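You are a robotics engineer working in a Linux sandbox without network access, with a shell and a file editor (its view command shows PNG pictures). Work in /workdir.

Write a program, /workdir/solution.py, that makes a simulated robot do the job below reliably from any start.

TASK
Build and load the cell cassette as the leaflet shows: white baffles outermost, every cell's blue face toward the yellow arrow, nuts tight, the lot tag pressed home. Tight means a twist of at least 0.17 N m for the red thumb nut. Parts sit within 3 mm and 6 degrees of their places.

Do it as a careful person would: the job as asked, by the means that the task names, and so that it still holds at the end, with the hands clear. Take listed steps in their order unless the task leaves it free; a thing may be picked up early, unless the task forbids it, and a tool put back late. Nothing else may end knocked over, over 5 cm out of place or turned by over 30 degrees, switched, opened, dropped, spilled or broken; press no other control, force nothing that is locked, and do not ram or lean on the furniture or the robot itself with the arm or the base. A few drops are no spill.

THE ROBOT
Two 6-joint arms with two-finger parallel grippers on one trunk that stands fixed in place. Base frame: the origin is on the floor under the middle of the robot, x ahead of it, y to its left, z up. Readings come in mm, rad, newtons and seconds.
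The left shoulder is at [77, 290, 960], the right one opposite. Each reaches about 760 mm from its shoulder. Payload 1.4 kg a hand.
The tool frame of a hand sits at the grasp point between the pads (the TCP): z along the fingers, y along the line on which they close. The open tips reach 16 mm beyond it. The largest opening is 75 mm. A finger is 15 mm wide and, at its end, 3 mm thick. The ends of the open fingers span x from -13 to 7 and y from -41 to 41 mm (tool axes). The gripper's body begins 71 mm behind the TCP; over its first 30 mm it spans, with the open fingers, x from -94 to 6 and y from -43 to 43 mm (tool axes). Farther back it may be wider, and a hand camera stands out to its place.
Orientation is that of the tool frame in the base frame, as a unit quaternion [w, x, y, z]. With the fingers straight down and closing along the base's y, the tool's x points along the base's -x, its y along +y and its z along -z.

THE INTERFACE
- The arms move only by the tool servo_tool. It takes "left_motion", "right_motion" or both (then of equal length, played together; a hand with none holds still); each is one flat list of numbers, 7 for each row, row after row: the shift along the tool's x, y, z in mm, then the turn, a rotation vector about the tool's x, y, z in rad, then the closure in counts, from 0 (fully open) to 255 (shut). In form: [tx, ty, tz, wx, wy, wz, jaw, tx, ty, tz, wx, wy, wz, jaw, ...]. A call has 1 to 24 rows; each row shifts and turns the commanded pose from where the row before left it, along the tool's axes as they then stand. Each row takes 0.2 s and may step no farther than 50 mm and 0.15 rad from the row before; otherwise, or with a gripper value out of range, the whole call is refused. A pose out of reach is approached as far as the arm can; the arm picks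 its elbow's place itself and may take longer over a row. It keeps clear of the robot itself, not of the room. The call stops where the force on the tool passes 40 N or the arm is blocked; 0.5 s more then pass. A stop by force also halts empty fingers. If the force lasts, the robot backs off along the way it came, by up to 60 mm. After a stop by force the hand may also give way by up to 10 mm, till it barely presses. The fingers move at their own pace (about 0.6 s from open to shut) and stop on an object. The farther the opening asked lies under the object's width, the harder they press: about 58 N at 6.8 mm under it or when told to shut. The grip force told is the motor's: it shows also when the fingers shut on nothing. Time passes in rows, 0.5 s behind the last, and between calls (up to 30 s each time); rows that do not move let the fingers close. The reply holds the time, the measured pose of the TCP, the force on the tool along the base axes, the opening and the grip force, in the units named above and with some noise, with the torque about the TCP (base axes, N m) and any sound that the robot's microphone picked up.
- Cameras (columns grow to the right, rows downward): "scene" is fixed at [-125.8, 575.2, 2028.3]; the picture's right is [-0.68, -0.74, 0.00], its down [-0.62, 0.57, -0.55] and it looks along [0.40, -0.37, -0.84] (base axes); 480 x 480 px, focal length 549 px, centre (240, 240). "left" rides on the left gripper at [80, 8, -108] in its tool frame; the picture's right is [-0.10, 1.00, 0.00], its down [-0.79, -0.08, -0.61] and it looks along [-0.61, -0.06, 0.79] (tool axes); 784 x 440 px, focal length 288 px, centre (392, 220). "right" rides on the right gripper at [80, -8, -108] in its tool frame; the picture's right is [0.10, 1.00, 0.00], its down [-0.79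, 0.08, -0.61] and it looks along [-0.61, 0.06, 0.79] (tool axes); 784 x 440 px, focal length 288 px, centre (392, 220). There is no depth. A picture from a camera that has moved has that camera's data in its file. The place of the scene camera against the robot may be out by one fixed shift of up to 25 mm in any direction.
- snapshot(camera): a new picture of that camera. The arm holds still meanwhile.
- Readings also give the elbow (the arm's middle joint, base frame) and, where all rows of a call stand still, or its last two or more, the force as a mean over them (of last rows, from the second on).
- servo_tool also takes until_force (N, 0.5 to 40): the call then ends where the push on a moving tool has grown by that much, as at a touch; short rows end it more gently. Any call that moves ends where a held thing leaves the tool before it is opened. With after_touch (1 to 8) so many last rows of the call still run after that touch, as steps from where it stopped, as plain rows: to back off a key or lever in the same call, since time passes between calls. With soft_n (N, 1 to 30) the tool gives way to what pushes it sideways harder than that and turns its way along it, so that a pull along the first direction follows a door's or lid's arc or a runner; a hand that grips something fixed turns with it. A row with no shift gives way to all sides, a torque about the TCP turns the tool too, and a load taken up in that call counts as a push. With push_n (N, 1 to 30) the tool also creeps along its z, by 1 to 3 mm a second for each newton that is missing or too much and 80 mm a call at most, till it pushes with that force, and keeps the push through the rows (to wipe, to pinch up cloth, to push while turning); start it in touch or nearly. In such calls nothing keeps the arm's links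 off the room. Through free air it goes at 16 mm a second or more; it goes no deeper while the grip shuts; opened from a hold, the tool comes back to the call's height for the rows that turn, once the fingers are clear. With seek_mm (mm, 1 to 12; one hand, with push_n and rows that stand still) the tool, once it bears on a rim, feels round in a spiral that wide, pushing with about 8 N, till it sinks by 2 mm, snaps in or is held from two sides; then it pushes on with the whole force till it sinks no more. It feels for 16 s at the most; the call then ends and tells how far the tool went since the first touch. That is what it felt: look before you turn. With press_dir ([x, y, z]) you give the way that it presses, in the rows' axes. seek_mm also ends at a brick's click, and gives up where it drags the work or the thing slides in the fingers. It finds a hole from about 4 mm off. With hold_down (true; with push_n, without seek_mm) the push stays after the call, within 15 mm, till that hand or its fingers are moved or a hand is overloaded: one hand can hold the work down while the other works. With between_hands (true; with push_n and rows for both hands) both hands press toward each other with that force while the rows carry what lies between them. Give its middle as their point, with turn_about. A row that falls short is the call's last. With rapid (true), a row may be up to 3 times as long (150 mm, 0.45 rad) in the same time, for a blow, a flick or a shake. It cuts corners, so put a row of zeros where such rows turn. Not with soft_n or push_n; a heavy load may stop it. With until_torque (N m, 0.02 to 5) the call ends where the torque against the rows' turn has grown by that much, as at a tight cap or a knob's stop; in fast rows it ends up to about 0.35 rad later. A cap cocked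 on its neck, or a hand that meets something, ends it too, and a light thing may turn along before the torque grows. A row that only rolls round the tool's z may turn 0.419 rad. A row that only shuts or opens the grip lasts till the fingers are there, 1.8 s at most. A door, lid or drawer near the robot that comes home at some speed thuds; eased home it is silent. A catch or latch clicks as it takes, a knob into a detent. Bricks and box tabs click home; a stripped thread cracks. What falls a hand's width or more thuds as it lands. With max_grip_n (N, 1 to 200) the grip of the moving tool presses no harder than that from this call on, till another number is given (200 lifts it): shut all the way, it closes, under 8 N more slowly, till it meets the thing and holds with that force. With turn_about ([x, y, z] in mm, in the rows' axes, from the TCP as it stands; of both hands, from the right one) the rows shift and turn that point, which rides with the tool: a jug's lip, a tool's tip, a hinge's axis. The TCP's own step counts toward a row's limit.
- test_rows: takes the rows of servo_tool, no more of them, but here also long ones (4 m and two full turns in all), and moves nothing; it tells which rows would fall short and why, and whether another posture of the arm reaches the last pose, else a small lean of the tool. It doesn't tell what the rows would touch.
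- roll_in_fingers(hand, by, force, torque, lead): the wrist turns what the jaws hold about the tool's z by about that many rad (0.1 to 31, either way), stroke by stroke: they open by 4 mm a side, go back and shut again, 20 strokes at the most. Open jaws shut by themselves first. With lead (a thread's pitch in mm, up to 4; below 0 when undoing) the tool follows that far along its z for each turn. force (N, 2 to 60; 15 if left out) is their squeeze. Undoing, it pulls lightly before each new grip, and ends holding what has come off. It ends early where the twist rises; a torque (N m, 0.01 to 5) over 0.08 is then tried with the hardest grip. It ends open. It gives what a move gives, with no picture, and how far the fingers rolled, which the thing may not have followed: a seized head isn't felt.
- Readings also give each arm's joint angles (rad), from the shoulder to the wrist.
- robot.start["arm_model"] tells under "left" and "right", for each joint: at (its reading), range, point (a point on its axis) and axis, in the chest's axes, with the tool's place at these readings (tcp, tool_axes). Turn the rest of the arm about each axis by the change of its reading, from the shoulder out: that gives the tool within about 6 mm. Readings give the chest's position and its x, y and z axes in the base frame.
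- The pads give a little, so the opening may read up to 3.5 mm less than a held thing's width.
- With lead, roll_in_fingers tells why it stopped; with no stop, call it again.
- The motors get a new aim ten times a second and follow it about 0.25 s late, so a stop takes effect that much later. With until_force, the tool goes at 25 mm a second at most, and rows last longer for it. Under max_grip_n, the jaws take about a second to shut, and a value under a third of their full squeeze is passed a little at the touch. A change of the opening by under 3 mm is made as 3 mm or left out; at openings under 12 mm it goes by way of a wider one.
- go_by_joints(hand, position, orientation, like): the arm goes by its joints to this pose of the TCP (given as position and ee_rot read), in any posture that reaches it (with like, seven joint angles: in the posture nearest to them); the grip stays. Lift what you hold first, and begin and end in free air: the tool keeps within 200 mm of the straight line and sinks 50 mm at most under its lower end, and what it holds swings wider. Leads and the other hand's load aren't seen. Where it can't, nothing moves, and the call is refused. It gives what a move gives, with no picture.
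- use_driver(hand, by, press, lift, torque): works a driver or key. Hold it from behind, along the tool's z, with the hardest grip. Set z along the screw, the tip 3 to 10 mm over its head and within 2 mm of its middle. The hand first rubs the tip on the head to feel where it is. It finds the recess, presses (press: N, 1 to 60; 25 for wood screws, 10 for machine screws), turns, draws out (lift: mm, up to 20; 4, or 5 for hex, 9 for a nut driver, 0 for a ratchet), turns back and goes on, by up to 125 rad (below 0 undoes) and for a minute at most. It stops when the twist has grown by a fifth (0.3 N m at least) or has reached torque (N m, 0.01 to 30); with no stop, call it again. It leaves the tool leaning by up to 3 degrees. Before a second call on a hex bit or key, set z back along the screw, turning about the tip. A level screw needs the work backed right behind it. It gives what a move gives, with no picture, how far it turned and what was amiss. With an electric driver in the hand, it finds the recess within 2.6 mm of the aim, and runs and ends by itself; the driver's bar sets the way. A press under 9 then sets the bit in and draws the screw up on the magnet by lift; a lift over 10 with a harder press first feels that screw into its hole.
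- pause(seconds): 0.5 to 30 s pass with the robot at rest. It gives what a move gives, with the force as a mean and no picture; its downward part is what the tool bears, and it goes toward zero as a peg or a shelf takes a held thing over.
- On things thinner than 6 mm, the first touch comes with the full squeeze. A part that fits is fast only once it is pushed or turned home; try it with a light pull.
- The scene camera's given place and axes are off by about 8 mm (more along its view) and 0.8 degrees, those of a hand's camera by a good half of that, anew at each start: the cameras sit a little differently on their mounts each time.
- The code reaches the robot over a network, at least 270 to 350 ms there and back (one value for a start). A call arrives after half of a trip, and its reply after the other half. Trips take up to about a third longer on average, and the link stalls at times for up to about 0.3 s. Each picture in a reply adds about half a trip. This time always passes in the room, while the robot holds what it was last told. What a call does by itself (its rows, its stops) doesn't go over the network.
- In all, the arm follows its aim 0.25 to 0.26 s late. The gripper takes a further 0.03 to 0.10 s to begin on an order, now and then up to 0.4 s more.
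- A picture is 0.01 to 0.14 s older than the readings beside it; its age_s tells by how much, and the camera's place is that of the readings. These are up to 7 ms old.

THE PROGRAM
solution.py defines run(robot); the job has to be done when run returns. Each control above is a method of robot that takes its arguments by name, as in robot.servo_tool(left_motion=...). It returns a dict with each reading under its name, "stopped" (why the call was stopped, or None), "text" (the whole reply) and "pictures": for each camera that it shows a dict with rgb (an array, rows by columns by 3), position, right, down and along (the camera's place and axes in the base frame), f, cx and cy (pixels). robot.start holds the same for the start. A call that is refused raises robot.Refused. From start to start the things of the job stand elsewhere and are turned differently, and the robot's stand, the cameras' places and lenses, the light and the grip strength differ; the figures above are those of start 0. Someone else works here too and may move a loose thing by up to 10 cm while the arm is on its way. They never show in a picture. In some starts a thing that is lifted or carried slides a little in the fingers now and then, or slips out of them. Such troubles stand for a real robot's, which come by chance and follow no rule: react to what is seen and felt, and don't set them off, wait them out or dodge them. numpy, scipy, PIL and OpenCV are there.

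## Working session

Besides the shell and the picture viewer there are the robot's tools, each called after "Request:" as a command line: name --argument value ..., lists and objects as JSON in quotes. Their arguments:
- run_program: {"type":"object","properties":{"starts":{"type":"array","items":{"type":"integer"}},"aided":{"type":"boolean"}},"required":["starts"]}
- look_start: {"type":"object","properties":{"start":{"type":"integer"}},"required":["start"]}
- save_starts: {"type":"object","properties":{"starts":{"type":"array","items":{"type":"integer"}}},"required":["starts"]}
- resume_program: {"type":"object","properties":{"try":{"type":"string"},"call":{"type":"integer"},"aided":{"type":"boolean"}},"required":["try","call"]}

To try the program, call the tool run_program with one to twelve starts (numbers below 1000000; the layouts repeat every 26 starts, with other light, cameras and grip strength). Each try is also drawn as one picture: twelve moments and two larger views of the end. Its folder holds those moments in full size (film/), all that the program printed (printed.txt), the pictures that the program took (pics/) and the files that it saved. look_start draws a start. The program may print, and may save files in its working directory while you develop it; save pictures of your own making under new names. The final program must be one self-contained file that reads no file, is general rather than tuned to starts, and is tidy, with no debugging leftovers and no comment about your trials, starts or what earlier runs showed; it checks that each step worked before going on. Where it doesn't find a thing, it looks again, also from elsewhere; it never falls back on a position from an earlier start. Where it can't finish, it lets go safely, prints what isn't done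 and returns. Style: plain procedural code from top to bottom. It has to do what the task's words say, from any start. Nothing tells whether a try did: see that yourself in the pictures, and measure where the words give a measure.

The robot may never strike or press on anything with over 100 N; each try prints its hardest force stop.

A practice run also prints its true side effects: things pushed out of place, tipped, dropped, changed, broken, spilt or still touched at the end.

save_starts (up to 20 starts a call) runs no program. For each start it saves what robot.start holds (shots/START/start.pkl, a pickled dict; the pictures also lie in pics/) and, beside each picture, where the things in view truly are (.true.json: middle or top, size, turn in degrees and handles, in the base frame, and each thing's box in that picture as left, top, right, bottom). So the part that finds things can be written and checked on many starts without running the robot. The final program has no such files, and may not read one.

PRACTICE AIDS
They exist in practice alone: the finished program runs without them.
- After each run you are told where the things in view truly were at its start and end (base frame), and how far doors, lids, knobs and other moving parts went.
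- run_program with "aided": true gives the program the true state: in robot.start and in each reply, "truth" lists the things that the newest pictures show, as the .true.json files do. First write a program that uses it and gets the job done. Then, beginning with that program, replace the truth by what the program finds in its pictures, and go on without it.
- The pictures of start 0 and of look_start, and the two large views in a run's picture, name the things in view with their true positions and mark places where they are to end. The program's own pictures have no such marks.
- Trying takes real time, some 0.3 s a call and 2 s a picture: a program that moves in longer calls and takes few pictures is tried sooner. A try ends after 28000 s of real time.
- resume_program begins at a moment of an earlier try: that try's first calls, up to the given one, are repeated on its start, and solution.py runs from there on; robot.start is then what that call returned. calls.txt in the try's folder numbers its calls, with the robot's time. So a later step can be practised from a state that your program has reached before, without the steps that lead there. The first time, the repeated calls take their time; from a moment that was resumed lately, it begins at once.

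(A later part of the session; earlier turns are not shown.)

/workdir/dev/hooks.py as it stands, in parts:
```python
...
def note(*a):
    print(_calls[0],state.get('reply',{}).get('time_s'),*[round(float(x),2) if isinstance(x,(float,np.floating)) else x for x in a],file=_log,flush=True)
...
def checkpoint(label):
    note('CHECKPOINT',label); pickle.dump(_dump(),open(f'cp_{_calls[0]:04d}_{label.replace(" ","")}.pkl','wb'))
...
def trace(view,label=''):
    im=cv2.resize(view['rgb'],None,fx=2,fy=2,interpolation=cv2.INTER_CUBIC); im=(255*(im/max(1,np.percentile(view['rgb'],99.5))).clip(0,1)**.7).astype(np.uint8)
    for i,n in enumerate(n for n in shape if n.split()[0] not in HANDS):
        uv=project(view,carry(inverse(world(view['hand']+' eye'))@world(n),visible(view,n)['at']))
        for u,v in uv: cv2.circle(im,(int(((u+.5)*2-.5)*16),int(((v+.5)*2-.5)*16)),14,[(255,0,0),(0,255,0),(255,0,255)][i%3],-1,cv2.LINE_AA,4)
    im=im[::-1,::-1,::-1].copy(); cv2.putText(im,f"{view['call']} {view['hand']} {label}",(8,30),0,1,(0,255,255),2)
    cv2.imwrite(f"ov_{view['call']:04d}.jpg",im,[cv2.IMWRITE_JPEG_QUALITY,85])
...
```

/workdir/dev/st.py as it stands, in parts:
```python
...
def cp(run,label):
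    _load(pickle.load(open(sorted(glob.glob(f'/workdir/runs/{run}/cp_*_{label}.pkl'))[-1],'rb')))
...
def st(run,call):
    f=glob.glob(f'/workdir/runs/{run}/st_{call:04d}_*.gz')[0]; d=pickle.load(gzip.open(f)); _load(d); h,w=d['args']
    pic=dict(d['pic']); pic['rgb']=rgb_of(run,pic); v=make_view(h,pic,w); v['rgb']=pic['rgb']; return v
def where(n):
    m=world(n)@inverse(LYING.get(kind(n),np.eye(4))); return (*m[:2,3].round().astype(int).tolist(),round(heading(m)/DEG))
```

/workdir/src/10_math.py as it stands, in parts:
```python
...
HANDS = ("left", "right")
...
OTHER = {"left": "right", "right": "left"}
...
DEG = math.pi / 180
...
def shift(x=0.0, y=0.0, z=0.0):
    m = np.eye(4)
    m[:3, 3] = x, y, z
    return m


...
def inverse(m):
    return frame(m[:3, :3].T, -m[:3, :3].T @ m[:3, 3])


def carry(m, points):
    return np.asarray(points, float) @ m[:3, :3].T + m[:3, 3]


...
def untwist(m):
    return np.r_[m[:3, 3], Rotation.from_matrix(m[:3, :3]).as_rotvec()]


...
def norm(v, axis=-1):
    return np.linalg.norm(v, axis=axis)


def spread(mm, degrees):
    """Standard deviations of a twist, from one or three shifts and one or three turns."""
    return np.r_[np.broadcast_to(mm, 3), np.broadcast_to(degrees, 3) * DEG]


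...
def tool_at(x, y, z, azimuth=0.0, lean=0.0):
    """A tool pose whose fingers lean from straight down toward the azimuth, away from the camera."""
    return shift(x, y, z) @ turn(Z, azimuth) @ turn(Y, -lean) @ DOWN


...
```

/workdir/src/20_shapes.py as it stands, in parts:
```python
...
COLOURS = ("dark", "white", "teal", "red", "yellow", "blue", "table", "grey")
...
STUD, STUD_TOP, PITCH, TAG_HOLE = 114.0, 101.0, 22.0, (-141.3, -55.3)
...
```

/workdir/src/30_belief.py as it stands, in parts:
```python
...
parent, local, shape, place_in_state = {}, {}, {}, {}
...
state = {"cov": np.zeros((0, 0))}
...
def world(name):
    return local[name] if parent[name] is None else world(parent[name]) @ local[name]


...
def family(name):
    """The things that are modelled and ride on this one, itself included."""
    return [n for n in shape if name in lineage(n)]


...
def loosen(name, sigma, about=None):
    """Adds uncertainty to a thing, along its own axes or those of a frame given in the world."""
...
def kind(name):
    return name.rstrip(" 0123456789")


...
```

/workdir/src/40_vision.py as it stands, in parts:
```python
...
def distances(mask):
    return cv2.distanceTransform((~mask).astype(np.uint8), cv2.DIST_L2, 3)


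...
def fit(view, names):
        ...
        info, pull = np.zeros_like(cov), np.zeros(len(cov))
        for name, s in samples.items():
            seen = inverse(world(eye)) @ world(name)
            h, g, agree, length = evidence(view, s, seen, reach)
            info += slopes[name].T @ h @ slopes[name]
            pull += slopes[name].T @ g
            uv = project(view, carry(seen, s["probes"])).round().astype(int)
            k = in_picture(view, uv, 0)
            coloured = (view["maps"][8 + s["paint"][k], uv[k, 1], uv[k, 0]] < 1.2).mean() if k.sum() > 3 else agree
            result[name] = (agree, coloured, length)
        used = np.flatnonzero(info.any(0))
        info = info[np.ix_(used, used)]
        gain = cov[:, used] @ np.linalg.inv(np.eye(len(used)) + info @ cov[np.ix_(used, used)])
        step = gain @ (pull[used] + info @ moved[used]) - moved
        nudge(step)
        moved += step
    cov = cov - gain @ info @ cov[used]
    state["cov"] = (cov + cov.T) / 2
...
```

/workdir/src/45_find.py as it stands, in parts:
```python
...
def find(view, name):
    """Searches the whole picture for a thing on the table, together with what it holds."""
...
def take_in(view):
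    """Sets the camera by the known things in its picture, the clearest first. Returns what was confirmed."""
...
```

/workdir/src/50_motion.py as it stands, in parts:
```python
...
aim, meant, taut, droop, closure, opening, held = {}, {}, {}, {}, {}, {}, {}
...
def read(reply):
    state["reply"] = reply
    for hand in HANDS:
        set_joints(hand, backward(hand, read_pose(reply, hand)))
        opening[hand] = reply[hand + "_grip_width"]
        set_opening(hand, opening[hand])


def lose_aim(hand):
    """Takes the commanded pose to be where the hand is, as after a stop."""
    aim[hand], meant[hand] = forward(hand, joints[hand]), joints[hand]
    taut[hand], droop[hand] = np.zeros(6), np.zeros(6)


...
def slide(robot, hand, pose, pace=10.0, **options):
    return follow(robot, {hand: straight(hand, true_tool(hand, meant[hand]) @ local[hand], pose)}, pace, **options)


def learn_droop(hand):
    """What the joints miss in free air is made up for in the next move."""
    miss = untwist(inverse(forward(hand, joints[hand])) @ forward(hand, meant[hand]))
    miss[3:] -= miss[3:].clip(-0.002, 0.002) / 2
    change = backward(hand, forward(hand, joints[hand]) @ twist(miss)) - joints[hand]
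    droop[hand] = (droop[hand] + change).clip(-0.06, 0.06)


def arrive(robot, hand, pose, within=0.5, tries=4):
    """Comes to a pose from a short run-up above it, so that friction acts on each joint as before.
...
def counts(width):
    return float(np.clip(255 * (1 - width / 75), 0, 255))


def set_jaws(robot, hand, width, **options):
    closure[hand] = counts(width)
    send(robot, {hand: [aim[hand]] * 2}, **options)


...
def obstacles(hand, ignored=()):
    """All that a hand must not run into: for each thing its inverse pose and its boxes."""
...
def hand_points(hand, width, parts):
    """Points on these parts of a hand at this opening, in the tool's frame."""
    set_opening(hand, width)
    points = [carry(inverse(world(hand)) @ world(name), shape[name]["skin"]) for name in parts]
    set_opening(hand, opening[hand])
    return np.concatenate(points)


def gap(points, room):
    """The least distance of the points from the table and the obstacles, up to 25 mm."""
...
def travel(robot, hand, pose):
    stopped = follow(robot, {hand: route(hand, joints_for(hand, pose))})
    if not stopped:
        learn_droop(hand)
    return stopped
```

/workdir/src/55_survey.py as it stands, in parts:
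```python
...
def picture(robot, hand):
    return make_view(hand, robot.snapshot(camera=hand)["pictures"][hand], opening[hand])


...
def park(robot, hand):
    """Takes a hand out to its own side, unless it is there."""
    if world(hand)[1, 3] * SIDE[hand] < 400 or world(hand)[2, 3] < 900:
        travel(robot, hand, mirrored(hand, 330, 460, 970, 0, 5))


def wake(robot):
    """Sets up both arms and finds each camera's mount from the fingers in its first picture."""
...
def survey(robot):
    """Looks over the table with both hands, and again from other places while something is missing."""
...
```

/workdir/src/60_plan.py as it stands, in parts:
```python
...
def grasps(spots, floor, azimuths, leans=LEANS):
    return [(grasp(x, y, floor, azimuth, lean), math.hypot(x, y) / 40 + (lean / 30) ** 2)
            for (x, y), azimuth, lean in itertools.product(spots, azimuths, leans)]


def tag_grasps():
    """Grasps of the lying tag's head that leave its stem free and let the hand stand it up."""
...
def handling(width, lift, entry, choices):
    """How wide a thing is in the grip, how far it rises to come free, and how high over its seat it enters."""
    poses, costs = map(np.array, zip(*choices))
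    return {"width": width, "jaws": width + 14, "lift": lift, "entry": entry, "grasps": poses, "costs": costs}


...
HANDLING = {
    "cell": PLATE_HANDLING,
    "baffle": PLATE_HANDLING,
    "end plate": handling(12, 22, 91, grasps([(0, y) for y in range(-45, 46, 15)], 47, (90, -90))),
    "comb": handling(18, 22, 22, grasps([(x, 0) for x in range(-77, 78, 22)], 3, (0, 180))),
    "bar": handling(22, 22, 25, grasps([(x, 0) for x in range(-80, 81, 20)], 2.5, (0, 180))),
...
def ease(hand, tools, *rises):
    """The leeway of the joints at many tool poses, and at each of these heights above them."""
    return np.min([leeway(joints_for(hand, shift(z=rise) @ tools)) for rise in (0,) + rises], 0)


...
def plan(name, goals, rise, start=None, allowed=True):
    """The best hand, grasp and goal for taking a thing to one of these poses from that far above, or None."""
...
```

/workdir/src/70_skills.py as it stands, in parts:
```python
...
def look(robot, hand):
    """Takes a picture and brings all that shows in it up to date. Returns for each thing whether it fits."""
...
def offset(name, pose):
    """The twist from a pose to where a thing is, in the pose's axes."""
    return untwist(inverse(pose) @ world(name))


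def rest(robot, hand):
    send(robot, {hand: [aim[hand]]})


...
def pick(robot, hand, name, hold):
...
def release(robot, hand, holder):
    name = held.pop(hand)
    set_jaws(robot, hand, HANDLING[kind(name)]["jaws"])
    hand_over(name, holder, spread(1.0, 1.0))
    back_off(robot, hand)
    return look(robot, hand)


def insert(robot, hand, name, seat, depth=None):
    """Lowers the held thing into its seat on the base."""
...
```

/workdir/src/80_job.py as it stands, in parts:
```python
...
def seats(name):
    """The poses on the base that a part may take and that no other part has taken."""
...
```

```bash
cd /workdir && cat src/60_plan.py src/70_skills.py src/80_job.py exp/s1.py dev/hooks.py dev/st.py dev/mock.py build.py lg.sh mont.py
```

```text
# ---------------------------------------------------------------- choosing grasps

TIP = np.array([(8.2, 0, 12.7), (-3, 0, 14.9), (-16.8, 0, -0.5)])
LEANS = (-30, -20, -10, 0, 10, 20, 30, 38, 45, 50)
ABOVE, STAND_OFF = shift(z=22), shift(z=-30)


def grasp(x, y, floor, azimuth, lean):
    """The tool pose, in a thing's frame, whose pads are over (x, y) and reach down to the height floor."""
    tool = tool_at(0, 0, 0, azimuth * DEG, lean * DEG)
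    return shift(*(x, y) - carry(tool, (0, 0, 8))[:2], floor - carry(tool, TIP)[:, 2].min()) @ tool


def grasps(spots, floor, azimuths, leans=LEANS):
    return [(grasp(x, y, floor, azimuth, lean), math.hypot(x, y) / 40 + (lean / 30) ** 2)
            for (x, y), azimuth, lean in itertools.product(spots, azimuths, leans)]


def tag_grasps():
    """Grasps of the lying tag's head that leave its stem free and let the hand stand it up."""
    found = []
    for azimuth, lean in itertools.product((0, 180), (-41, -38, -20, 0, 20, 35, 44, 47, 50)):
        tool = grasp(0, 0, 2.5, azimuth, lean)
        found.append((inverse(LYING["tag"]) @ shift(-6.5 - carry(tool, TIP)[:, 0].min()) @ tool, (lean / 30) ** 2))
    return found


def handling(width, lift, entry, choices):
    """How wide a thing is in the grip, how far it rises to come free, and how high over its seat it enters."""
    poses, costs = map(np.array, zip(*choices))
    return {"width": width, "jaws": width + 14, "lift": lift, "entry": entry, "grasps": poses, "costs": costs}


PLATE_HANDLING = handling(4, 26, 58, grasps([(0, y) for y in range(-45, 46, 15)], 49, (90, -90)))
HANDLING = {
    "cell": PLATE_HANDLING,
    "baffle": PLATE_HANDLING,
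    "end plate": handling(12, 22, 91, grasps([(0, y) for y in range(-45, 46, 15)], 47, (90, -90))),
    "comb": handling(18, 22, 22, grasps([(x, 0) for x in range(-77, 78, 22)], 3, (0, 180))),
    "bar": handling(22, 22, 25, grasps([(x, 0) for x in range(-80, 81, 20)], 2.5, (0, 180))),
    "nut": handling(25, 22, 15, grasps([(0, 0)], 3, range(0, 360, 15))),
    "tag": handling(16.6, 22, 11, tag_grasps()),
}


def ease(hand, tools, *rises):
    """The leeway of the joints at many tool poses, and at each of these heights above them."""
    return np.min([leeway(joints_for(hand, shift(z=rise) @ tools)) for rise in (0,) + rises], 0)


def has_room(hand, tool, width, room):
    """Whether the hand keeps clear of everything on its way down to this pose."""
    fingers = hand_points(hand, width, [hand + " finger a", hand + " finger b"])
    rest = hand_points(hand, width, [hand + " carriage", hand + " body", hand + " camera"])
    return all(gap(carry(pose, fingers), room) > 1.8 and gap(carry(pose, rest), room) > 7
               for pose in (tool, shift(z=11) @ tool, ABOVE @ tool @ STAND_OFF))


def plan(name, goals, rise, start=None, allowed=True):
    """The best hand, grasp and goal for taking a thing to one of these poses from that far above, or None."""
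    how = HANDLING[kind(name)]
    start = world(name) if start is None else start
    options = []
    for hand in HANDS:
        spare = np.minimum(ease(hand, start @ how["grasps"], how["lift"]), ease(hand, goals[:, None] @ how["grasps"], rise))
        cost = how["costs"] + 0.25 / (0.04 + spare.clip(0, 0.4))
        options += [(cost[i, j], hand, j, i) for i, j in np.argwhere((spare > 0.02) & allowed)]
    others = [n for n in shape if n.split()[0] in HANDS]
    rooms = {hand: (obstacles(hand, others), obstacles(hand, others + [name])) for hand in HANDS}
    free = {}
    for _, hand, j, i in sorted(options):
        if (hand, j) not in free:
            free[hand, j] = has_room(hand, start @ how["grasps"][j], how["jaws"], rooms[hand][0])
        if free[hand, j] and has_room(hand, goals[i] @ how["grasps"][j], how["jaws"], rooms[hand][1]):
            return hand, j, i
    return None


# ---------------------------------------------------------------- taking and placing

IN_GRIP = spread((1.0, 0.15, 1.0), (0.4, 1.0, 0.4))


def root(name):
    return lineage(name)[-1]


def look(robot, hand):
    """Takes a picture and brings all that shows in it up to date. Returns for each thing whether it fits."""
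    view = picture(robot, hand)
    confirmed = {}
    for holder, name in held.items():
        for doubt in (1, 6):
            if not confirmed.get(name):
                loosen(name, IN_GRIP * doubt, world(holder))
                confirmed[name] = confirm(view, [name], 0.7)
    for name in THINGS:
        if parent[name] is None:
            loosen_on_table(name, 0.6, 0.3)
    confirmed.update(take_in(view))
    trace(view, "look")
    return confirmed


def offset(name, pose):
    """The twist from a pose to where a thing is, in the pose's axes."""
    return untwist(inverse(pose) @ world(name))


def rest(robot, hand):
    send(robot, {hand: [aim[hand]]})


def back_off(robot, hand):
    tool = world(hand)
    follow(robot, {hand: straight(hand, tool, ABOVE @ tool) + straight(hand, ABOVE @ tool, ABOVE @ tool @ STAND_OFF)}, 14)


def grip(robot, hand, name, hold, how):
    """Shuts the hand on a thing in the grasp hold. Returns whether the opening is right."""
    park(robot, OTHER[hand])
    closure[hand] = counts(how["jaws"])
    travel(robot, hand, ABOVE @ world(name) @ hold @ STAND_OFF)
    look(robot, hand)
    slide(robot, hand, shift(z=8) @ ABOVE @ world(name) @ hold)
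    arrive(robot, hand, ABOVE @ world(name) @ hold, 1.0, 2)
    look(robot, hand)
    slide(robot, hand, world(name) @ hold, 7)
    rest(robot, hand)
    note("at grasp", name, offset(hand, world(name) @ hold) * (1, 1, 1, 57, 57, 57))
    set_jaws(robot, hand, 0)
    note("shut", opening[hand], offset(hand, world(name) @ hold) * (1, 1, 1, 57, 57, 57))
    return -4.5 < opening[hand] - how["width"] < 2


def pick(robot, hand, name, hold):
    how = HANDLING[kind(name)]
    grip(robot, hand, name, hold, how)
    slip = untwist(inverse(world(hand)) @ world(name) @ hold) * (1, 0, 1, 0, 1, 0)
    put(name, hand, twist(slip) @ inverse(hold), IN_GRIP, world(hand))
    held[hand] = name
    slide(robot, hand, shift(z=how["lift"]) @ world(hand), 7)
    result = look(robot, hand)[name]
    note("in hand", untwist(local[name] @ hold) * (1, 1, 1, 57, 57, 57))
    return result


def release(robot, hand, holder):
    name = held.pop(hand)
    set_jaws(robot, hand, HANDLING[kind(name)]["jaws"])
    hand_over(name, holder, spread(1.0, 1.0))
    back_off(robot, hand)
    return look(robot, hand)


def insert(robot, hand, name, seat, depth=None):
    """Lowers the held thing into its seat on the base."""
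    entry = HANDLING[kind(name)]["entry"]

    def tool(height):
        return world("base") @ shift(z=height) @ seat @ inverse(local[name])

    def miss():
        return untwist(inverse(seat) @ inverse(world("base")) @ world(name))

    travel(robot, hand, tool(entry + 14))
    look(robot, hand)
    for attempt in range(8):
        arrive(robot, hand, tool(entry + 3))
        look(robot, hand)
        note("hover", name, miss() * (1, 1, 1, 57, 57, 57))
        if norm(miss()[:2]) < 0.5 + 0.15 * attempt:
            slide(robot, hand, tool(entry - 9), 3)
            rest(robot, hand)
            note("peck", name, miss() * (1, 1, 1, 57, 57, 57), state["reply"][hand + "_ft_force"])
            if miss()[2] < entry - 4:
                break
            look(robot, hand)
            note("blocked", name, miss() * (1, 1, 1, 57, 57, 57))
            slide(robot, hand, tool(entry + 8))
    else:
        return False
    slide(robot, hand, tool((depth or 0) - 3), 6)
    rest(robot, hand)
    note("down", name, miss() * (1, 1, 1, 57, 57, 57), state["reply"][hand + "_ft_force"])
    return True


# ---------------------------------------------------------------- the job

HALF_TURN = turn(Z, math.pi)


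def seats(name):
    """The poses on the base that a part may take and that no other part has taken."""
    ends = {"tag": [shift(*TAG_HOLE, 16)], "bar": [shift(z=76)],
            "end plate": [shift(k * STUD, 0, 10) for k in (-1, 1)],
            "nut": [shift(k * STUD, 0, 86) for k in (-1, 1)],
            "comb": [turn(Z, a) @ shift(0, -66.5, 54) for a in (0, math.pi)],
            "baffle": [shift(k * PITCH, 0, 10) for k in (-4, 4)],
            "cell": [shift(k * PITCH, 0, 10) for k in range(-3, 4)]}[kind(name)]
    turns = {"tag": 24, "nut": 24, "comb": 1, "cell": 1}.get(kind(name), 2)
    taken = [local[n][:3, 3] for n in shape if parent[n] == "base" and kind(n) == kind(name) and n != name]
    return np.array([pose @ turn(Z, 2 * math.pi * k / turns) for pose in ends for k in range(turns)
                     if all(norm(pose[:3, 3] - at) > 10 for at in taken)])
def run(robot):
    wake(robot); survey(robot); checkpoint('survey'); done=[]
    for n in ['tag','end plate 1','end plate 2','comb 1','comb 2','baffle 1','baffle 2','cell 1','cell 2','bar','nut 1','nut 2']:
        S=seats(n); how=HANDLING[kind(n)]; depth={'tag':4,'nut':15}.get(kind(n),0)
        if kind(n)=='nut' and any('nut' in d for d in done): continue
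        p=plan(n,world('base')@shift(z=depth)@S,how['entry']+6-depth,allowed=(abs(how['grasps'][:,2,2])>.999) if kind(n)=='nut' else True)
        note('PLAN',n,p)
        if p is None: continue
        checkpoint(n); hand,j,i=p
        ok=pick(robot,hand,n,how['grasps'][j]); note('PICKED',ok)
        if kind(n)=='nut':
            T=lambda h: world('base')@shift(z=h)@S[i]@inverse(local[n])
            travel(robot,hand,T(30)); look(robot,hand)
            for _ in range(2): arrive(robot,hand,T(18)); look(robot,hand); note('hover',offset(n,world('base')@S[i]))
            slide(robot,hand,T(7),3); rest(robot,hand); look(robot,hand); note('on',offset(n,world('base')@S[i])); checkpoint('nuton')
            for _ in range(3):
                read(robot.roll_in_fingers(hand=hand,by=12.,force=15.,torque=.25,lead=1.)); lose_aim(hand); note('rolled',offset(hand,world('base')@S[i]),state['reply']['stopped'])
            closure[hand]=counts(40)
        else: ok=insert(robot,hand,n,S[i],depth); note('INSERTED',ok)
        release(robot,hand,'base'); note('SEATED',n,untwist(inverse(S[i])@local[n])*(1,1,1,57,57,57)); done.append(n+('' if ok else '!'))
    print(done)


# DEV
import pickle, time, os
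_log=open('log.txt','w'); _n=[0]; _calls=[0]
np.set_printoptions(precision=2,suppress=True,linewidth=200)
def note(*a):
    print(_calls[0],state.get('reply',{}).get('time_s'),*[round(float(x),2) if isinstance(x,(float,np.floating)) else x for x in a],file=_log,flush=True)
_DICTS=('parent','local','place_in_state','arm_error','joints','seen_from','table_colour','listed_mount','listed_shift','aim','meant','taut','droop','closure','opening','held')
def _dump():
    g=globals(); d={k:dict(g[k]) for k in _DICTS}; d['shape']=list(shape); d['leaflet']=np.float32(leaflet)
    d['state']={k:(v if k!='reply' else {a:b for a,b in v.items() if a not in('pictures','arm_model')}) for k,v in state.items()}
    for k in g.get('_EXTRA',()): d[k]=g[k]
    return d
def _load(d):
    g=globals()
    if 'left body' not in shape:
        listed_mount.update(d['listed_mount'])
        for h in HANDS: add_hand(h)
    for k in _DICTS: g[k].clear(); g[k].update(d.get(k,{h:np.zeros(3) for h in HANDS}))
    for n in list(shape):
        if n not in d['shape']: del shape[n]
    for n in d['shape']:
        if n not in shape: shape[n]=MODELS[kind(n)]
    leaflet[:]=list(d['leaflet']); state.clear(); state.update(d['state'])
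    for k in g.get('_EXTRA',()):
        if k in d: g[k].clear(); (g[k].extend if isinstance(g[k],list) else g[k].update)(d[k])
def checkpoint(label):
    note('CHECKPOINT',label); pickle.dump(_dump(),open(f'cp_{_calls[0]:04d}_{label.replace(" ","")}.pkl','wb'))
_mv=make_view
def make_view(hand,pic,width):
    import gzip
    d=_dump(); d['pic']={k:v for k,v in pic.items() if k!='rgb'}; d['args']=(hand,width); d['leaflet']=d['leaflet'][:0]
    if _calls[0] not in _n:
        with gzip.open(f'st_{_calls[0]:04d}_{hand}.gz','wb',1) as f: pickle.dump(d,f)
    _n.append(_calls[0])
    v=_mv(hand,pic,width); v['rgb']=pic['rgb']; v['call']=_calls[0]; return v
def trace(view,label=''):
    im=cv2.resize(view['rgb'],None,fx=2,fy=2,interpolation=cv2.INTER_CUBIC); im=(255*(im/max(1,np.percentile(view['rgb'],99.5))).clip(0,1)**.7).astype(np.uint8)
    for i,n in enumerate(n for n in shape if n.split()[0] not in HANDS):
        uv=project(view,carry(inverse(world(view['hand']+' eye'))@world(n),visible(view,n)['at']))
        for u,v in uv: cv2.circle(im,(int(((u+.5)*2-.5)*16),int(((v+.5)*2-.5)*16)),14,[(255,0,0),(0,255,0),(255,0,255)][i%3],-1,cv2.LINE_AA,4)
    im=im[::-1,::-1,::-1].copy(); cv2.putText(im,f"{view['call']} {view['hand']} {label}",(8,30),0,1,(0,255,255),2)
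    cv2.imwrite(f"ov_{view['call']:04d}.jpg",im,[cv2.IMWRITE_JPEG_QUALITY,85])
class _R:
    def __init__(s,r): s.r=r; s.start=r.start; s.Refused=r.Refused
    def __getattr__(s,k):
        def f(**kw):
            o=getattr(s.r,k)(**kw); _calls[0]+=1
            if o.get('truth'): state['truth']=o['truth']
            extra=[l for l in o['text'].split('\n') if l and not l.startswith(('left','right','chest','time_s','truth'))]
            if extra and k!='snapshot': note('TEXT',k,' | '.join(extra)[:400])
            return o
        return f
import glob,pickle,gzip,sys,time,os,json
_src=''.join(open(f).read() for f in sorted(glob.glob('/workdir/src/*.py')))
exec(compile(_src,'src','exec'))
_h=open('/workdir/dev/hooks.py').read()
exec(_h[_h.index('_DICTS'):_h.index('def checkpoint')]); exec(open('/workdir/dev/lib.py').read().split('\n',2)[2])
def cp(run,label):
    _load(pickle.load(open(sorted(glob.glob(f'/workdir/runs/{run}/cp_*_{label}.pkl'))[-1],'rb')))
_J={}
def rgb_of(run,pic):
    if run not in _J: _J[run]=[(f,json.load(open(f))) for f in sorted(glob.glob(f'/workdir/runs/{run}/pics/*t.json'))]
    f=min(_J[run],key=lambda fj:norm(np.array(fj[1]['position'])-pic['position'])+100*norm(np.array(fj[1]['along'])-pic['along']))[0]
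    return cv2.imread(f[:-4]+'png')[...,::-1].copy()
def st(run,call):
    f=glob.glob(f'/workdir/runs/{run}/st_{call:04d}_*.gz')[0]; d=pickle.load(gzip.open(f)); _load(d); h,w=d['args']
    pic=dict(d['pic']); pic['rgb']=rgb_of(run,pic); v=make_view(h,pic,w); v['rgb']=pic['rgb']; return v
def where(n):
    m=world(n)@inverse(LYING.get(kind(n),np.eye(4))); return (*m[:2,3].round().astype(int).tolist(),round(heading(m)/DEG))
import sys,os,pickle,glob
os.makedirs('/tmp/mock',exist_ok=True); os.chdir('/tmp/mock')
exec(compile(open('/workdir/solution.py').read(),'solution.py','exec'))
st=pickle.load(open('/workdir/shots/0/start.pkl','rb')); S=pickle.load(open('/workdir/runs/012_start0/log.pkl','rb'))
class M:
    start=st; Refused=KeyError; n=0
    P={h:read_pose(st,h) for h in HANDS}; w={h:75. for h in HANDS}
    def rep(s):
        o={'stopped':None,'text':'','time_s':0}
        for h in HANDS:
            q=Rotation.from_matrix(s.P[h][:3,:3]).as_quat(); o[h+'_position']=s.P[h][:3,3]; o[h+'_ee_rot']=q[[3,0,1,2]]; o[h+'_grip_width']=s.w[h]
        return o
    def servo_tool(s,**k):
        for h in HANDS:
            R=np.array(k.get(h+'_motion',[])).reshape(-1,7); assert len(R)<=24
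            for r in R: assert norm(r[:3])<=50 and norm(r[3:6])<=.15,r; s.P[h]=s.P[h]@twist(r[:6]); s.w[h]=75*(1-r[6]/255)
        return s.rep()
    def pause(s,**k): return s.rep()
    def snapshot(s,camera):
        s.n+=1; return {'text':'','pictures':{camera:S[(2,3,1,0)[s.n%4-1]+4*(camera=='right')]}}
run(M())
import glob,sys
src=''.join(open(f).read() for f in sorted(glob.glob('src/*.py')))
src+=open('dev/hooks.py').read()
if len(sys.argv)>1: src+='\n'+open(sys.argv[1]).read()
src+='''
_run=run
def run(robot):
    import traceback
    try: _run(_R(robot))
    except Exception: print(traceback.format_exc()[-900:]); note(traceback.format_exc())
'''
compile(src,'solution.py','exec'); open('solution.py','w').write(src)
#!/bin/bash
# lg.sh run [from] [to]: log without fit/find lines
awk -v a=${2:-0} -v b=${3:-99999} '$1>=a && $1<=b' runs/$1/log.txt | grep -v -e ' fit ' -e ' find ' | sed -E 's/ +/ /g; s/\[ /[/g; s/np.int64//g' | cut -c1-${W:-150}
import sys
from PIL import Image, ImageDraw
def mont(files,out,cols=2,scale=1.0,rot=0):
    ims=[]
    for f in files:
        im=Image.open(f).convert('RGB')
        if rot: im=im.rotate(rot)
        if scale!=1: im=im.resize((int(im.width*scale),int(im.height*scale)),Image.LANCZOS)
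        ImageDraw.Draw(im).text((3,3),f.split('/')[-1],fill=(255,255,0)); ims.append(im)
    w=max(i.width for i in ims);h=max(i.height for i in ims)
    W=Image.new('RGB',(w*cols,h*((len(ims)+cols-1)//cols)))
    for j,im in enumerate(ims): W.paste(im,((j%cols)*w,(j//cols)*h))
    W.save(out)
if __name__=='__main__':
    mont(sys.argv[5:],sys.argv[1],int(sys.argv[2]),float(sys.argv[3]),int(sys.argv[4]))
```

View /workdir/v/top0.png

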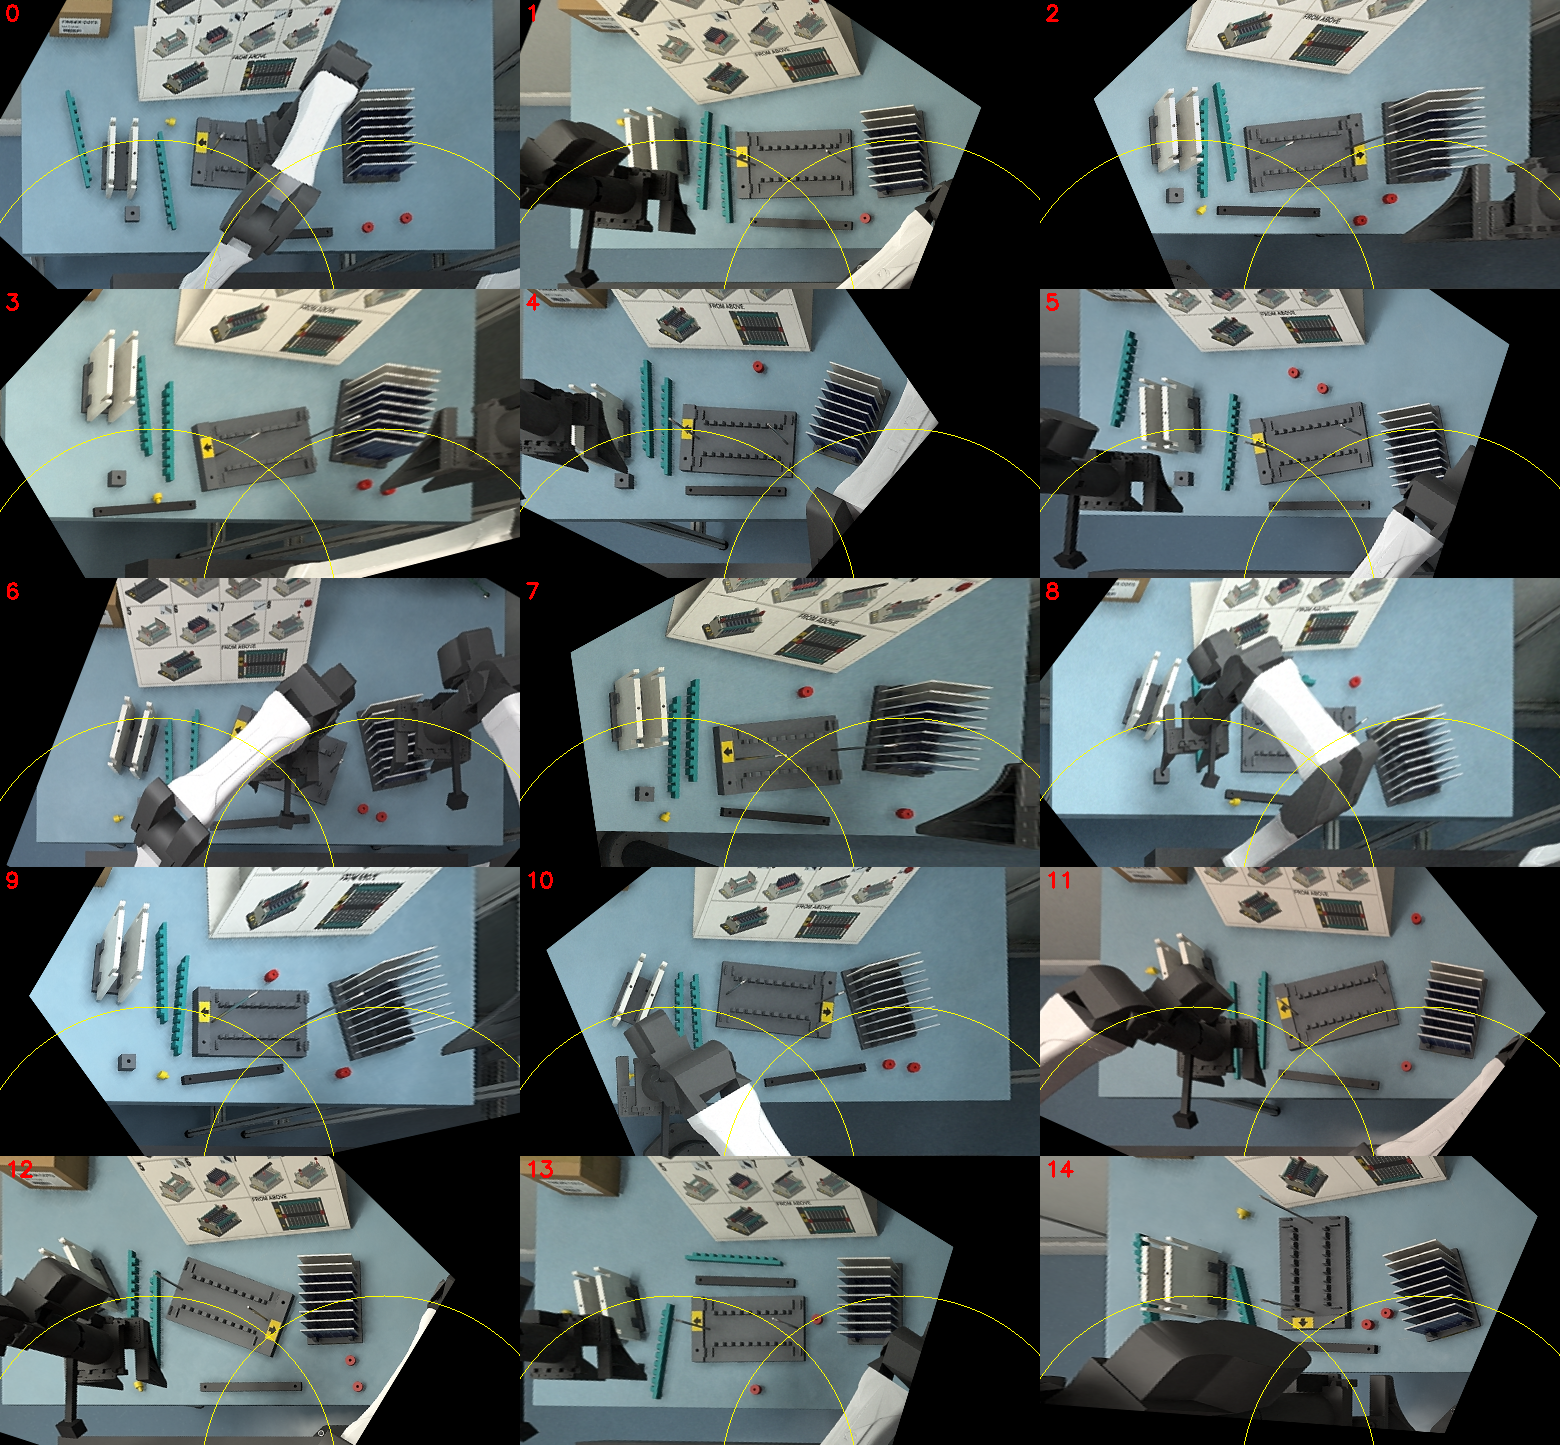

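View /workdir/v/top1.png

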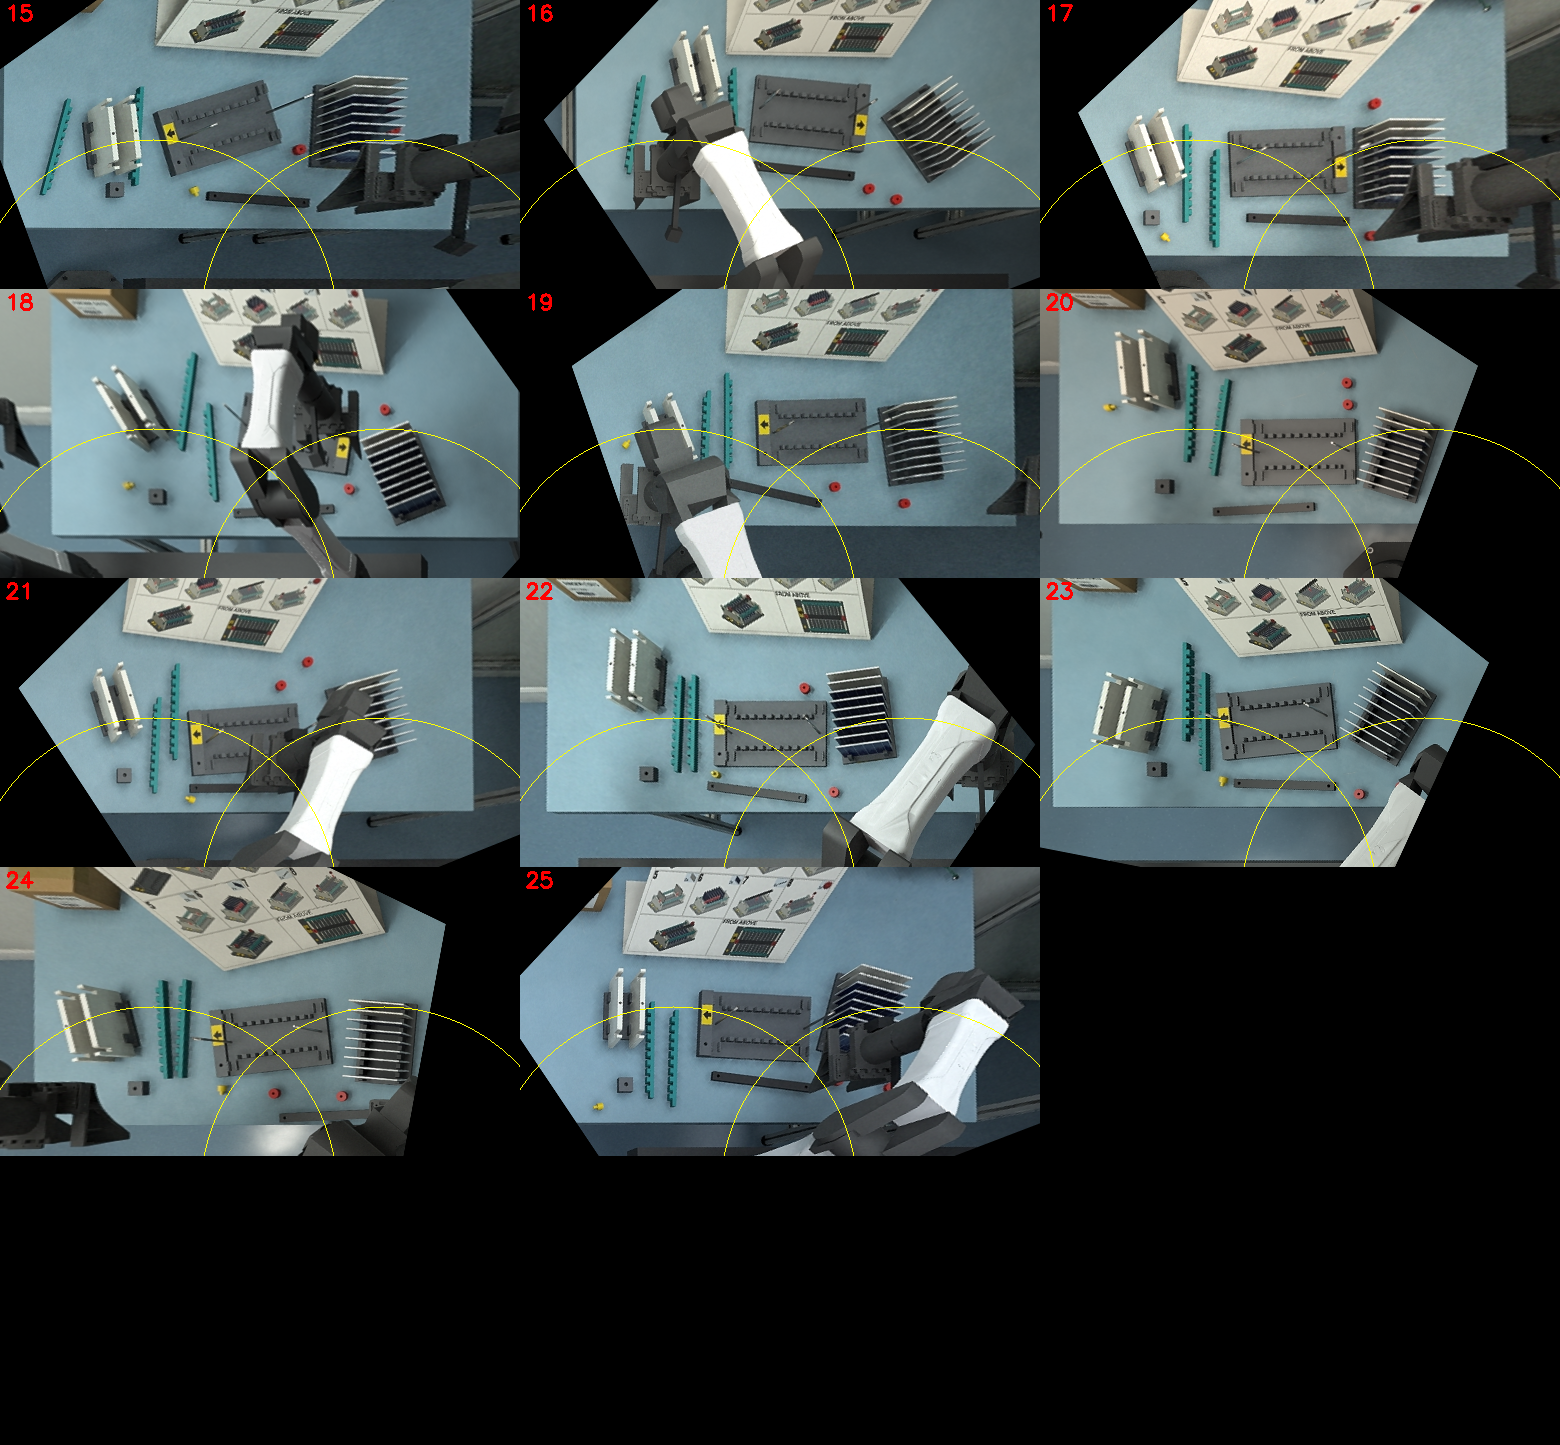

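```bash
cd /workdir && rm -f g1.pkl g2.pkl dev/v7.pkl t[0-9]*.py && cat dev/lib.py && du -sh runs && df -h . | tail -1 && python - <<'E'
import re
s=open('src/40_vision.py').read()
s=s.replace("cv2.DIST_L2, 3)","cv2.DIST_L2, 3).clip(0, 1000)")
s=s.replace('''            coloured = (view["maps"][8 + s["paint"][k], uv[k, 1], uv[k, 0]] < 1.2).mean() if k.sum() > 3 else agree
''','''            shaded = np.where(s["paint"][k] == COLOURS.index("white"), COLOURS.index("grey"), s["paint"][k])
            coloured = (view["maps"][8 + shaded, uv[k, 1], uv[k, 0]] < 1.2).mean() if k.sum() > 3 else agree
''')
open('src/40_vision.py','w').write(s)
s=open('src/50_motion.py').read()
s=s.replace("def learn_droop(hand):","def learn_droop(hand, share=1.0):").replace("(droop[hand] + change)","(droop[hand] + share * change)")
s=s.replace("        learn_droop(hand)\n        miss","        learn_droop(hand, 0.6)\n        miss")
open('src/50_motion.py','w').write(s)
E
cat > /tmp/p.py <<'E'
exec(open('/workdir/dev/st.py').read())
for k in (0,4,5,6,7,8,9,10,11,12,13,14):
    cp(f'015_start{k}','survey'); out=[]
    for n in ['tag','end plate 1','comb 1','comb 2','baffle 1','cell 1','bar','nut 1','nut 2']:
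        S=seats(n); how=HANDLING[kind(n)]; depth={'tag':4,'nut':15}.get(kind(n),0)
        p=plan(n,world('base')@shift(z=depth)@S,how['entry']+6-depth,allowed=(abs(how['grasps'][:,2,2])>.999) if kind(n)=='nut' else True)
        out.append(n[:3]+':'+(p[0][0] if p else '-'))
    print(k,where('base'),*out)
E
python /tmp/p.py
```

```text
import pickle,sys,time,glob,json,os
for _f in sorted(glob.glob('/workdir/src/[1-4]*.py')): exec(compile(open(_f).read(),_f,'exec'))
np.set_printoptions(precision=2,suppress=True,linewidth=170)
def overlay(view,rgb,names,scale=2):
    im=cv2.resize(rgb,None,fx=scale,fy=scale,interpolation=cv2.INTER_CUBIC); im=(255*(im/max(1,np.percentile(rgb,99.5))).clip(0,1)**.7).astype(np.uint8)
    for i,n in enumerate(names):
        uv=project(view,carry(inverse(world(view['hand']+' eye'))@world(n),visible(view,n)['at']))
        for u,v in uv: cv2.circle(im,(int(((u+.5)*scale-.5)*16),int(((v+.5)*scale-.5)*16)),int(8*scale),[(255,0,0),(0,255,0),(255,0,255)][i%3],-1,cv2.LINE_AA,4)
    return im[::-1,::-1].copy()
def sheet(ims,out,cols=1):
    ims=list(ims)
    while len(ims)%cols: ims.append(ims[0]*0)
    cv2.imwrite(out,np.vstack([np.hstack(ims[i:i+cols]) for i in range(0,len(ims),cols)])[...,::-1])
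def reset(st):
    for d in(parent,local,shape,place_in_state,joints,seen_from,table_colour): d.clear()
    state['cov']=np.zeros((0,0)); leaflet.clear()
    for h in HANDS: arm_error[h]=np.zeros(15)
    import types; wake(types.SimpleNamespace(start=st))
def start(k): return pickle.load(open(f'/workdir/shots/{k%26}/start.pkl','rb'))
PAL=np.array([(70,70,70),(255,255,255),(0,200,150),(255,0,0),(255,255,0),(0,0,255),(150,200,230)],np.uint8)
def maskpic(v):
    im=np.zeros(v['image'].shape,np.uint8)
    for i in(0,6,1,5,2,3,4): im[v['maps'][8+i]==0]=PAL[i]
    return im[::-1,::-1]
VERB=0
def note(*a):
    if VERB: print(*[round(float(x),2) if isinstance(x,(float,np.floating)) else x for x in a])
def trace(*a): pass
def checkpoint(*a): pass
656M	runs
/dev/vda        252G  2.3G   79G   3% /
0 (484, 56, -96) tag:l end:l com:l com:l baf:r cel:r bar:l nut:r nut:r
4 (491, 113, -94) tag:- end:l com:l com:l baf:r cel:r bar:l nut:r nut:-
5 (486, -21, -80) tag:- end:l com:l com:l baf:r cel:r bar:l nut:- nut:-
6 (412, -46, -110) tag:l end:l com:l com:l baf:r cel:r bar:r nut:r nut:r
7 (442, 87, -85) tag:- end:l com:l com:l baf:r cel:r bar:l nut:r nut:-
8 (488, 30, 89) tag:- end:l com:l com:- baf:r cel:r bar:l nut:l nut:-
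9 (496, 36, -91) tag:- end:l com:l com:l baf:- cel:r bar:l nut:- nut:-
10 (559, 67, 83) tag:- end:l com:l com:l baf:- cel:r bar:r nut:- nut:-
11 (534, -78, -76) tag:- end:l com:l com:l baf:- cel:r bar:l nut:- nut:-
12 (499, 122, 71) tag:- end:l com:l com:l baf:r cel:l bar:l nut:r nut:r
13 (451, 109, -89) tag:- end:l com:l com:- baf:- cel:r bar:l nut:l nut:r
14 (609, -40, 2) tag:- end:l com:l com:r baf:r cel:r bar:r nut:r nut:r
```

```bash
cd /workdir && python - <<'E'
s=open('src/60_plan.py').read()
a=s.index('def handling('); b=s.index('def ease(')
s=s[:a]+'''def handling(width, lift, entry, tips, slack, choices):
    """How a kind of thing is handled.

    It is so wide in the grip and comes free after that lift. At the height entry over its seat
    its tips meet their openings, which they may miss by the slack along its x and y.
    """
    poses, costs = map(np.array, zip(*choices))
    return {"width": width, "jaws": width + 14, "lift": lift, "entry": entry, "tips": np.array(tips, float),
            "slack": np.array(slack), "grasps": poses, "costs": costs}


ALONG_PLATE, AT_STUDS = [(0, y) for y in range(-45, 46, 15)], [(-STUD, 0, 0), (STUD, 0, 0)]
PLATE_HANDLING = handling(4, 26, 58, [(0, -64, 0), (0, 64, 0)], (2.0, 0.7), grasps(ALONG_PLATE, 49, (90, -90)))
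HANDLING = {
    "cell": PLATE_HANDLING,
    "baffle": PLATE_HANDLING,
    "end plate": handling(12, 22, 91, [(0, 0, 0)], (0.7, 0.7), grasps(ALONG_PLATE, 47, (90, -90))),
    "comb": handling(18, 22, 22, AT_STUDS, (1.0, 1.6), grasps([(x, 0) for x in range(-77, 78, 22)], 3, (0, 180))),
    "bar": handling(22, 22, 25, AT_STUDS, (0.8, 0.8), grasps([(x, 0) for x in range(-80, 81, 20)], 2.5, (0, 180))),
    "nut": handling(25, 22, 15, [(0, 0, 0)], (0.6, 0.6), grasps([(0, 0)], 3, range(0, 360, 15))),
    "tag": handling(16.6, 22, 11, [(0, 0, -11)], (0.7, 0.7), tag_grasps()),
}


'''+s[b:]
s+='''

def viewpoints(point, distance):
    """Hands and free tool poses that point at a spot from about this far, the handiest first."""
    options = []
    for hand, azimuth, lean, extra in itertools.product(HANDS, range(-60, 61, 30), (0, 15, 30, 45), (0, 50, 100)):
        tool = tool_at(*point, azimuth * DEG, lean * DEG) @ shift(z=-distance - extra)
        spare = ease(hand, tool)
        if spare > 0.03:
            options.append((lean / 30 + extra / 25 + abs(azimuth) / 200 + 0.05 / spare, hand, tool))
    for _, hand, tool in sorted(options, key=lambda option: option[0]):
        if gap(carry(tool, hand_points(hand, opening[hand], family(hand))), obstacles(hand, family(OTHER[hand]))) > 20:
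            yield hand, tool
'''
open('src/60_plan.py','w').write(s)
s=open('src/70_skills.py').read()
a=s.index('def insert(')
s=s[:a]+'''def misses(name, seat):
    """How far each tip of a thing is from its place in a seat on the base, in the seat's axes."""
    tips = HANDLING[kind(name)]["tips"]
    return carry(inverse(world("base") @ seat) @ world(name), tips) - tips


def over(name, seat, height):
    """The tool pose that holds a thing this high over its seat."""
    return world("base") @ shift(z=height) @ seat @ inverse(local[name])


def enter(robot, hand, name, seat):
    """Lines the held thing up over its seat and dips it in, lightly and as often as needed."""
    how = HANDLING[kind(name)]
    travel(robot, hand, over(name, seat, how["entry"] + 14))
    look(robot, hand)
    for attempt in range(12):
        arrive(robot, hand, over(name, seat, how["entry"] + 3.5), 0.7 * how["slack"].min(), 3)
        look(robot, hand)
        note("hover", name, misses(name, seat).ravel(), offset(name, world("base") @ seat)[3:] * 57)
        if norm(misses(name, seat)[:, :2] / how["slack"]).max() < 1 + 0.15 * attempt:
            slide(robot, hand, over(name, seat, how["entry"] - 9), 3)
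            rest(robot, hand)
            note("peck", name, misses(name, seat).ravel(), state["reply"][hand + "_ft_force"])
            look(robot, hand)
            note("seen", name, misses(name, seat).ravel())
            if misses(name, seat)[:, 2].max() < how["entry"] - 3.5:
                return True
            slide(robot, hand, over(name, seat, how["entry"] + 8))
    return False


def lower(robot, hand, name, seat, height):
    slide(robot, hand, over(name, seat, height), 6)
    rest(robot, hand)
    note("down", name, misses(name, seat).ravel(), state["reply"][hand + "_ft_force"])
'''
open('src/70_skills.py','w').write(s)
E
cat > exp/s2.py <<'E'
def run(robot):
    wake(robot); survey(robot); checkpoint('survey'); done=[]
    hand,tool=next(viewpoints(world('tag')[:3,3],50)); park(robot,OTHER[hand]); travel(robot,hand,tool)
    v=picture(robot,hand); take_in(v); a=world('tag'); note('FOUND',find(v,'tag'),offset('tag',a)); trace(v,'tag')
    for n in ['tag','end plate 1','end plate 2','bar','nut 1','nut 2']:
        S=seats(n); how=HANDLING[kind(n)]; depth={'tag':4,'nut':15}.get(kind(n),0)
        p=plan(n,world('base')@shift(z=depth)@S,how['entry']+6-depth,allowed=(abs(how['grasps'][:,2,2])>.999) if kind(n)=='nut' else True)
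        note('PLAN',n,p)
        if p is None: continue
        checkpoint(n); hand,j,i=p; seat=S[i]
        ok=pick(robot,hand,n,how['grasps'][j]); note('PICKED',ok)
        if kind(n)=='nut':
            travel(robot,hand,over(n,seat,30)); look(robot,hand)
            for _ in range(4):
                arrive(robot,hand,over(n,seat,18.5)); look(robot,hand); note('hover',misses(n,seat))
                if norm(misses(n,seat)[0,:2])<.6: break
            slide(robot,hand,over(n,seat,7),3); rest(robot,hand); look(robot,hand); note('on',misses(n,seat)); checkpoint('nuton')
            for _ in range(4):
                read(robot.roll_in_fingers(hand=hand,by=20.,force=15.,torque=.25,lead=1.)); lose_aim(hand); note('rolled',offset(hand,world('base')@seat),opening[hand],state['reply']['stopped'])
                closure[hand]=counts(opening[hand]); picture(robot,hand)
        else:
            ok=enter(robot,hand,n,seat); note('ENTERED',ok)
            if not ok: break
            lower(robot,hand,n,seat,-3)
            if n=='tag': look(robot,hand); lower(robot,hand,n,seat,-12); look(robot,hand); note('seen',misses(n,seat)); lower(robot,hand,n,seat,2)
        release(robot,hand,'base'); note('SEATED',n,untwist(inverse(seat)@local[n])*(1,1,1,57,57,57)); done.append(n+('' if ok else '!'))
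        if n=='tag':
            checkpoint('press')
            at=(world('base')@seat)[:3,3]
            T=max([tool_at(*at+(0,0,13),az*DEG,le*DEG)@shift(-2,0,-14) for az in range(-90,91,15) for le in (0,10,20)],key=lambda T:min(.15,ease(hand,T,25))-.2*T[2,2])
            closure[hand]=255.; travel(robot,hand,shift(z=25)@T); look(robot,hand); arrive(robot,hand,shift(z=10)@T); look(robot,hand)
            for d in (0,-10,-20,-30,-40,-50,-60):
                s=slide(robot,hand,shift(z=d)@T,4); rest(robot,hand); note('press',d,world(hand)[:3,3]-T[:3,3],state['reply'][hand+'_ft_force'])
                if s: break
            look(robot,hand); slide(robot,hand,shift(z=30)@T); set_jaws(robot,hand,40); loosen('tag',spread((.3,.3,3),1)); look(robot,hand); note('PRESSED',untwist(inverse(seat)@local[n]))
    print(done)
E
python build.py exp/s2.py
```

```text
(no output)
```

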